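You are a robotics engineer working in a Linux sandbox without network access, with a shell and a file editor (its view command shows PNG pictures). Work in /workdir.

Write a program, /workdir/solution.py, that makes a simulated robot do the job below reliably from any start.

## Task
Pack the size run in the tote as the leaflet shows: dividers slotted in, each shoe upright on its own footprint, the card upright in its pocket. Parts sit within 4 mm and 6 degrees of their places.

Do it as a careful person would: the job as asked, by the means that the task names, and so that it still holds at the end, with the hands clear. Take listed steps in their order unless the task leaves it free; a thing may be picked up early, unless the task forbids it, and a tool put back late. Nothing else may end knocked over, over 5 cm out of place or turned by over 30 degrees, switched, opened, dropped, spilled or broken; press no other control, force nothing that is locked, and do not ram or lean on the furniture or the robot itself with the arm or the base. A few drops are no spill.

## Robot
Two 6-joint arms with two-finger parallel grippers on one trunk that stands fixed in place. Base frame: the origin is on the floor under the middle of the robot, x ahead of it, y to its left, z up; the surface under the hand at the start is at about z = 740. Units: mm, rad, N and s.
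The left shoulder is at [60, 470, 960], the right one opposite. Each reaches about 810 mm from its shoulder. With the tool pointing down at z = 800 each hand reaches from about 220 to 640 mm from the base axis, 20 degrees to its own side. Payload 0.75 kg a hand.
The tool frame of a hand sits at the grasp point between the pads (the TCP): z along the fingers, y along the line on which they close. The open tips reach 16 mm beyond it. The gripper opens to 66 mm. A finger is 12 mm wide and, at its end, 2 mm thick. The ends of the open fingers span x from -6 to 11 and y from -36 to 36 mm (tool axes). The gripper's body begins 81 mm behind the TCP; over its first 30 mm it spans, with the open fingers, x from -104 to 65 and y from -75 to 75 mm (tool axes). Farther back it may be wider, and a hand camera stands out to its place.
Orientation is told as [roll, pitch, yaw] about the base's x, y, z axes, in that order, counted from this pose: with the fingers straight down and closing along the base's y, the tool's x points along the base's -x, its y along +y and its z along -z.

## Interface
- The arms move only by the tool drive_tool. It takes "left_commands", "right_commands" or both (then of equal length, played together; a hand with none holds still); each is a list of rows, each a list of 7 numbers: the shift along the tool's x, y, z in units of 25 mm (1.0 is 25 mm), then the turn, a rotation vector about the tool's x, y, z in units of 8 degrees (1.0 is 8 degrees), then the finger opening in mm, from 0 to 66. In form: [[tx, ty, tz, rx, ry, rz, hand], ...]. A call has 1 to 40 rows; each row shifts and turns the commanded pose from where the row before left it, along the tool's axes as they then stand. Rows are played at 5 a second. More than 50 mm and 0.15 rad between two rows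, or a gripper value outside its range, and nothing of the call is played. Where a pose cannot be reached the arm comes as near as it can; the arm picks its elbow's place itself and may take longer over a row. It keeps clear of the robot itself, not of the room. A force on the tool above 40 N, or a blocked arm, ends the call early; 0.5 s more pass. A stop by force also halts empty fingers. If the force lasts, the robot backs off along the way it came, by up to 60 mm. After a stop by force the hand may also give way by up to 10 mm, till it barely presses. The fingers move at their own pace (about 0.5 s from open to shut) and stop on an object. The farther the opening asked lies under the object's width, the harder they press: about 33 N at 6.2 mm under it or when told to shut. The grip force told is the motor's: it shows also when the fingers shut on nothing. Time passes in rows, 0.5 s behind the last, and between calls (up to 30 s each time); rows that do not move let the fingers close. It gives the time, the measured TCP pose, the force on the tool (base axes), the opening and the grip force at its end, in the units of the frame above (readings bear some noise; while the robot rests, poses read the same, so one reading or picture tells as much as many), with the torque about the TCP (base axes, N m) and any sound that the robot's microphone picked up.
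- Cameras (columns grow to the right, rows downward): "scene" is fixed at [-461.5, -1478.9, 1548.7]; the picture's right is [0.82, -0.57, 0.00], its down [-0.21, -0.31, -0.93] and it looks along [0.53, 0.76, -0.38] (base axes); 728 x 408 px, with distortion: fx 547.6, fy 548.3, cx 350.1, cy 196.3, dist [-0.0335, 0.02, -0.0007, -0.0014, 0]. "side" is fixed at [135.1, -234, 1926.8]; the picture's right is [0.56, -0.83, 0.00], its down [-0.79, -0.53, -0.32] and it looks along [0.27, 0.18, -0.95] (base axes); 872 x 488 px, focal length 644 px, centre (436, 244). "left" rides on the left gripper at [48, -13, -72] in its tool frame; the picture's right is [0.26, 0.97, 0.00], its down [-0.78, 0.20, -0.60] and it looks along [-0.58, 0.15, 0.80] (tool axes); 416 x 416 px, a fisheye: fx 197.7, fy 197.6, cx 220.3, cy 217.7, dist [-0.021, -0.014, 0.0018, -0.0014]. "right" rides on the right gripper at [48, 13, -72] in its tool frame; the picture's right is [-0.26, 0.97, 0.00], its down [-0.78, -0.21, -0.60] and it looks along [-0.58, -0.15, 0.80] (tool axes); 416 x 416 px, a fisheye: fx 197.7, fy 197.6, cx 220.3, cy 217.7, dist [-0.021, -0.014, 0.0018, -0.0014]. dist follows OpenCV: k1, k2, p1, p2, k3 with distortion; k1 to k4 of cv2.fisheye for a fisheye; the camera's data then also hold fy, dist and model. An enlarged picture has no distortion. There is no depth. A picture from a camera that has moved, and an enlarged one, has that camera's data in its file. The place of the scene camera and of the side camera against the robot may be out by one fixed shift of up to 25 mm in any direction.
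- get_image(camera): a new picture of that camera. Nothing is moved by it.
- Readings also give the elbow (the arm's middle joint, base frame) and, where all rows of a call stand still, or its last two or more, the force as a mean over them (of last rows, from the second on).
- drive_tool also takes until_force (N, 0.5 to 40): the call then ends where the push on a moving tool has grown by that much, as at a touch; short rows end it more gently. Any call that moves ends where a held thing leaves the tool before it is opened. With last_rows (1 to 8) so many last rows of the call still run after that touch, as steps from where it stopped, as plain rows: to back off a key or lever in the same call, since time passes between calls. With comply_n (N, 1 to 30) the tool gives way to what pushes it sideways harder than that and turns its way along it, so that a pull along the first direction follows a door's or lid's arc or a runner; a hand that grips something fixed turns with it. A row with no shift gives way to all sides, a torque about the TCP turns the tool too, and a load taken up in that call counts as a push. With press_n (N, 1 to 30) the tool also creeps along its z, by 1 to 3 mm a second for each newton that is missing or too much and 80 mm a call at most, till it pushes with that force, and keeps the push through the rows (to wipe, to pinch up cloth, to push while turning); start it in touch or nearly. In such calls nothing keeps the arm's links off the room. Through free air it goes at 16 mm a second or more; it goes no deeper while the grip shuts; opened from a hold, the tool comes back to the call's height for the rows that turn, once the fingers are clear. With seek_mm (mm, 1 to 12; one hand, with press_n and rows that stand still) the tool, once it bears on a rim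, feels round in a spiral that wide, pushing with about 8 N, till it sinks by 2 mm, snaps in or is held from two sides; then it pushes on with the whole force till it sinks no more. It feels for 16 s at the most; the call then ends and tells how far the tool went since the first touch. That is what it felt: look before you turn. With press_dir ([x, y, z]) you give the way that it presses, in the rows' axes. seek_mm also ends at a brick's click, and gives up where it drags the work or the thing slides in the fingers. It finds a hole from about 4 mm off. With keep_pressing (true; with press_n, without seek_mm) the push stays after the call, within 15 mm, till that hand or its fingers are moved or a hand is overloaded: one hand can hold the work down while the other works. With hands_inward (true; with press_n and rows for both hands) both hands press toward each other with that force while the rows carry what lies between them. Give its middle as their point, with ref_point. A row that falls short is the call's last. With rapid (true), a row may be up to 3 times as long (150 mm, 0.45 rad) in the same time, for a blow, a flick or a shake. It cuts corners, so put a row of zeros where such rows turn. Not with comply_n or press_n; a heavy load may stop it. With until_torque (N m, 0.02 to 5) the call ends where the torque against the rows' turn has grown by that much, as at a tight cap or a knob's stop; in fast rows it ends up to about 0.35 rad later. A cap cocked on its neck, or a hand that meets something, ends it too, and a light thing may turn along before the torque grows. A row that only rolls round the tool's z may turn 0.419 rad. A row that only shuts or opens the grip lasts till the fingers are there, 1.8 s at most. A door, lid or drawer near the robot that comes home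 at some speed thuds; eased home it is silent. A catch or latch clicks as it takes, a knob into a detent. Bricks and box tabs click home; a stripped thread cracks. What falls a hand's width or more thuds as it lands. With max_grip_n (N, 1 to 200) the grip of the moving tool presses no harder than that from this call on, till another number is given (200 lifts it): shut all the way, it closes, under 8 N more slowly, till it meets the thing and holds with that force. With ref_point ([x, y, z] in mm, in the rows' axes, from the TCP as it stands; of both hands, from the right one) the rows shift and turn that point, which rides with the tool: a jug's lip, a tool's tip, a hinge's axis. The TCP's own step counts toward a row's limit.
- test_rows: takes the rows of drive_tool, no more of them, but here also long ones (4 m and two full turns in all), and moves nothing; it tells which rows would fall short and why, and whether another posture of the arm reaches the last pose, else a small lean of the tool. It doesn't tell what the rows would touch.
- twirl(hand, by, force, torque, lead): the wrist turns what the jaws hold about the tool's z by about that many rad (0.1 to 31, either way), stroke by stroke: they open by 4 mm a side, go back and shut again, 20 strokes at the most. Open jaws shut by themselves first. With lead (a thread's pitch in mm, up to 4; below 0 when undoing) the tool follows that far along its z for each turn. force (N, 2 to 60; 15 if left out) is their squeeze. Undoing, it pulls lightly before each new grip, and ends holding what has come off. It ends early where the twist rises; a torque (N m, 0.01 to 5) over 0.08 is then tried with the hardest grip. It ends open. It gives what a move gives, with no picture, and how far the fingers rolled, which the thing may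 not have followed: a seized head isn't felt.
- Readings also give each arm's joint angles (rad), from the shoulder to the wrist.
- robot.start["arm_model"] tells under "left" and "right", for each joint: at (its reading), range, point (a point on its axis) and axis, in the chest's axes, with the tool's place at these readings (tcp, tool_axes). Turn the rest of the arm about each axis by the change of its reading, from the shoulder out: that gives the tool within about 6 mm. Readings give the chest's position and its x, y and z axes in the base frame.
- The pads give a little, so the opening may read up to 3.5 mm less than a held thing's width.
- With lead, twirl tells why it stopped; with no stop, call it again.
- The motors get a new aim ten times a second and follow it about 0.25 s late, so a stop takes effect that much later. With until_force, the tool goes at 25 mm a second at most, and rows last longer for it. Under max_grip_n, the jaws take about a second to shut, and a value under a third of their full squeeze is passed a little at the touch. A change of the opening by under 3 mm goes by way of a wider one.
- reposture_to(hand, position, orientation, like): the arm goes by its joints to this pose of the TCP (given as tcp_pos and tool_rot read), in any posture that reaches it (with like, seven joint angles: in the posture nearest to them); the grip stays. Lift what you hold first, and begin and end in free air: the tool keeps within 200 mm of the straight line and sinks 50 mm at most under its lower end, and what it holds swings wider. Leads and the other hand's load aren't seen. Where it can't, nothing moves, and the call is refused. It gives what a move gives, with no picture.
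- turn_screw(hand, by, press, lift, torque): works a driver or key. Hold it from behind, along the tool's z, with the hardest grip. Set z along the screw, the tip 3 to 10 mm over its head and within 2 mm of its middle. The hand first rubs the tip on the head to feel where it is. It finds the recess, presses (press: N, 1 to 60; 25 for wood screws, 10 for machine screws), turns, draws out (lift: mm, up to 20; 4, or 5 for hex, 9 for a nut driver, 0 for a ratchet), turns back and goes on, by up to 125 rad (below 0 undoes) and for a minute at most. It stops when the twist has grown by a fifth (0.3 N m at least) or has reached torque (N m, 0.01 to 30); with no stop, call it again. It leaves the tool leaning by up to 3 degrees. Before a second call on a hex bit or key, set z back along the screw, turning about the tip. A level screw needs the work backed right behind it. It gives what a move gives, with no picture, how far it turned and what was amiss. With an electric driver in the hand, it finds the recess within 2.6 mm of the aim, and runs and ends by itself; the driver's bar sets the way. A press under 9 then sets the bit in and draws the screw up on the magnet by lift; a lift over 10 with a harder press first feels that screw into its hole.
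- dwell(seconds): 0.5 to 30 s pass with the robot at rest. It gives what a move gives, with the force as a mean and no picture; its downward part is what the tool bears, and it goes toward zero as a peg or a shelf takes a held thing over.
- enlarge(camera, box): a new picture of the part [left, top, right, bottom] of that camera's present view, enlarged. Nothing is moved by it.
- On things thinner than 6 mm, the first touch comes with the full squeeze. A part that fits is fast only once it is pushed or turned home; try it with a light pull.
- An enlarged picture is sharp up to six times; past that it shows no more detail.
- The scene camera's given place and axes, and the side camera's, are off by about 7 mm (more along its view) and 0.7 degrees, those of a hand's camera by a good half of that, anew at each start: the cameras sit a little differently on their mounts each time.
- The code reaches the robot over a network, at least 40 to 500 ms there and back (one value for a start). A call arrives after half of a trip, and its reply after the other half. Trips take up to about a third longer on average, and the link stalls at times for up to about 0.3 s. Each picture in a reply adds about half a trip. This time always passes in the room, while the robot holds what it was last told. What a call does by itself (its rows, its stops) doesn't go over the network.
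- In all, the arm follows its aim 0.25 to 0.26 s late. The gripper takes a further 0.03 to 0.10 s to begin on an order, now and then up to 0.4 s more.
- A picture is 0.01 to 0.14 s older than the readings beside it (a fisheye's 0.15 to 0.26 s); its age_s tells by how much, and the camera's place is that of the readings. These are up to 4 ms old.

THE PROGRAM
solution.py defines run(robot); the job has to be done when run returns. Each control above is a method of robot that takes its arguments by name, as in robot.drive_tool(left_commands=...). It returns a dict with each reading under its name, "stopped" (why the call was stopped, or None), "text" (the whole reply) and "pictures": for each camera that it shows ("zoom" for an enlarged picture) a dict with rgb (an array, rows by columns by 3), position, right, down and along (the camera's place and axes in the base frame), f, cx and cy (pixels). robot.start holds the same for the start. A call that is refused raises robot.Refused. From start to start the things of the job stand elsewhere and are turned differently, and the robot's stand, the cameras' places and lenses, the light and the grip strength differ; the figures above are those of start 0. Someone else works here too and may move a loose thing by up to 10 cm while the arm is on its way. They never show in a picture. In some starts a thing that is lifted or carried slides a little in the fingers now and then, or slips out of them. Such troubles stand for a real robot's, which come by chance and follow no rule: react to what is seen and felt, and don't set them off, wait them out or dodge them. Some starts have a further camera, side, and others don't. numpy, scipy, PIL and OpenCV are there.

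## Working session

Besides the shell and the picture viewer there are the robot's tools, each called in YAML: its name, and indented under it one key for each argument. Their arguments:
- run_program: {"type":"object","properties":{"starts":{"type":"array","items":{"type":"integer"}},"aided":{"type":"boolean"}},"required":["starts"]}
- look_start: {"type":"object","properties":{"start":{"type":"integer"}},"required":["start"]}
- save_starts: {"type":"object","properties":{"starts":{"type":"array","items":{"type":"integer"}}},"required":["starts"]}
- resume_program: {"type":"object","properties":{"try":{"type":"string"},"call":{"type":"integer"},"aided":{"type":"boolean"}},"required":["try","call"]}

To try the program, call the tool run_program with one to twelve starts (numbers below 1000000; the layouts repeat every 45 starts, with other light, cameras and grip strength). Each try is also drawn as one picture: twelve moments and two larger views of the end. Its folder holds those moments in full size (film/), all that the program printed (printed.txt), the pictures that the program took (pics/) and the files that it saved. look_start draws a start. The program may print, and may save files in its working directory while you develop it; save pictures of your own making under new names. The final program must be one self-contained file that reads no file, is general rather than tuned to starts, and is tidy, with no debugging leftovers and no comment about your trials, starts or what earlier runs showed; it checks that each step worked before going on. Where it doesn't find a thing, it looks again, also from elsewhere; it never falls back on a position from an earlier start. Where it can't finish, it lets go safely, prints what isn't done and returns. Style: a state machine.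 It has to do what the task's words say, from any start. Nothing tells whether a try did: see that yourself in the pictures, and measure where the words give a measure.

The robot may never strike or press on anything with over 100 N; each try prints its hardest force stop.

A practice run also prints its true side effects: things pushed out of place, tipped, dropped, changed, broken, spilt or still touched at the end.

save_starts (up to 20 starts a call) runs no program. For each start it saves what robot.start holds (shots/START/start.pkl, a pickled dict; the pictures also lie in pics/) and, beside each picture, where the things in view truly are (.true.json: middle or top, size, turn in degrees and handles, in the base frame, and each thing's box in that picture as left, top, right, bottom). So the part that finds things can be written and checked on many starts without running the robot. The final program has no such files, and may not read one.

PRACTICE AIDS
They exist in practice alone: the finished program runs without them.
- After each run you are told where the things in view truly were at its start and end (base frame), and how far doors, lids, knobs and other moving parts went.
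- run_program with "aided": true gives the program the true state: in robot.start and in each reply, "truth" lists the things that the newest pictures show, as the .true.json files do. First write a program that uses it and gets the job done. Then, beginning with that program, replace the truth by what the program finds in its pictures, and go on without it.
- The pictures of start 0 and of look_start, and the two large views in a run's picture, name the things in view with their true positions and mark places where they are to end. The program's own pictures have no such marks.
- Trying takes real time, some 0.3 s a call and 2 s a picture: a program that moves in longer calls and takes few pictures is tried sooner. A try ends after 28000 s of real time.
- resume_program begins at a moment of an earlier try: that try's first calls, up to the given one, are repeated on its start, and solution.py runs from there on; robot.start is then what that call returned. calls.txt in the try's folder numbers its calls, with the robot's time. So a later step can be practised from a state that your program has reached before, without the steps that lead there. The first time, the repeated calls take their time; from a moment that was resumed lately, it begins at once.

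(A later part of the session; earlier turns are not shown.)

View /workdir/dev/sheet_103518.png

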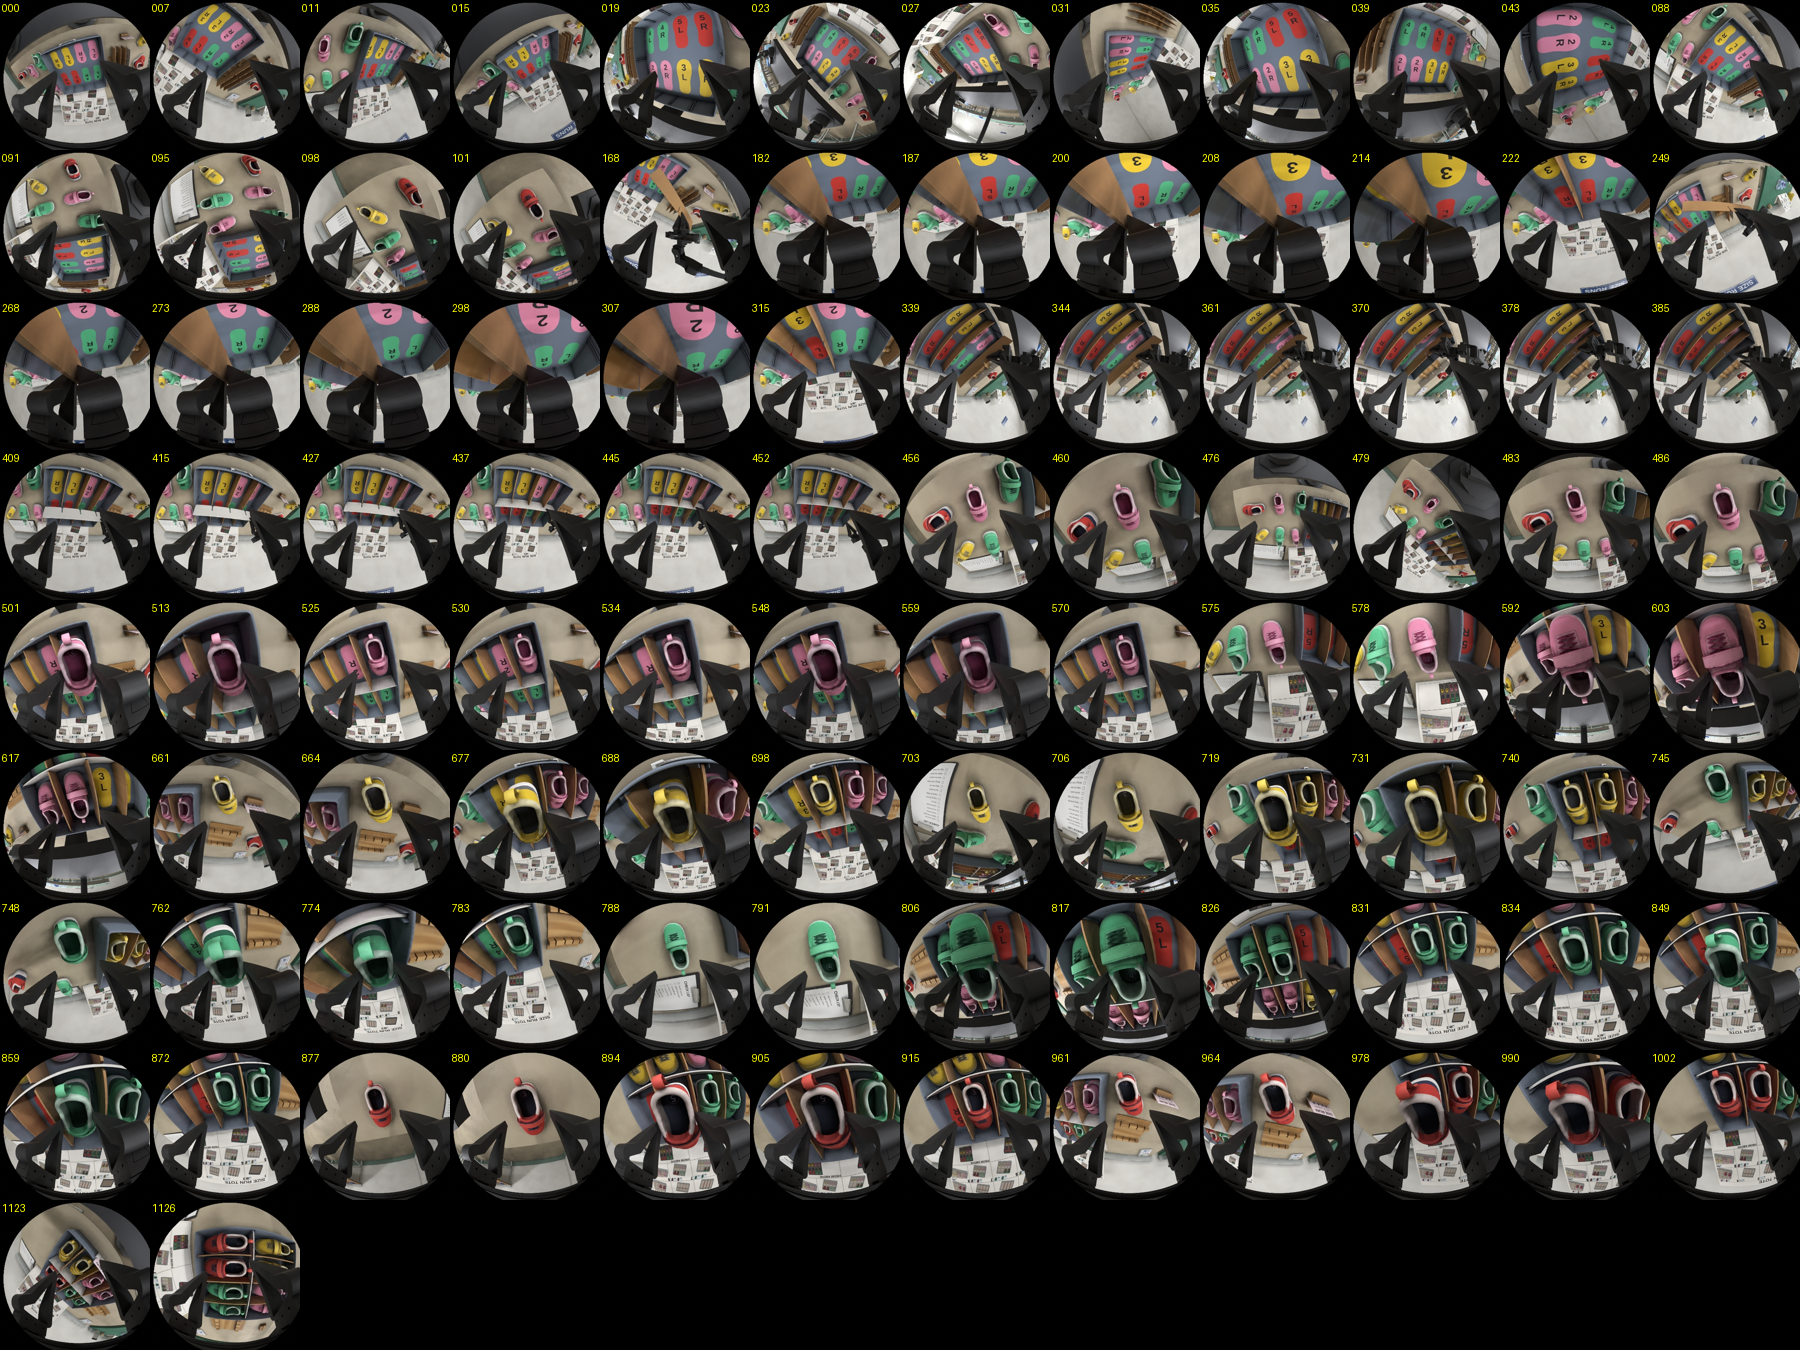

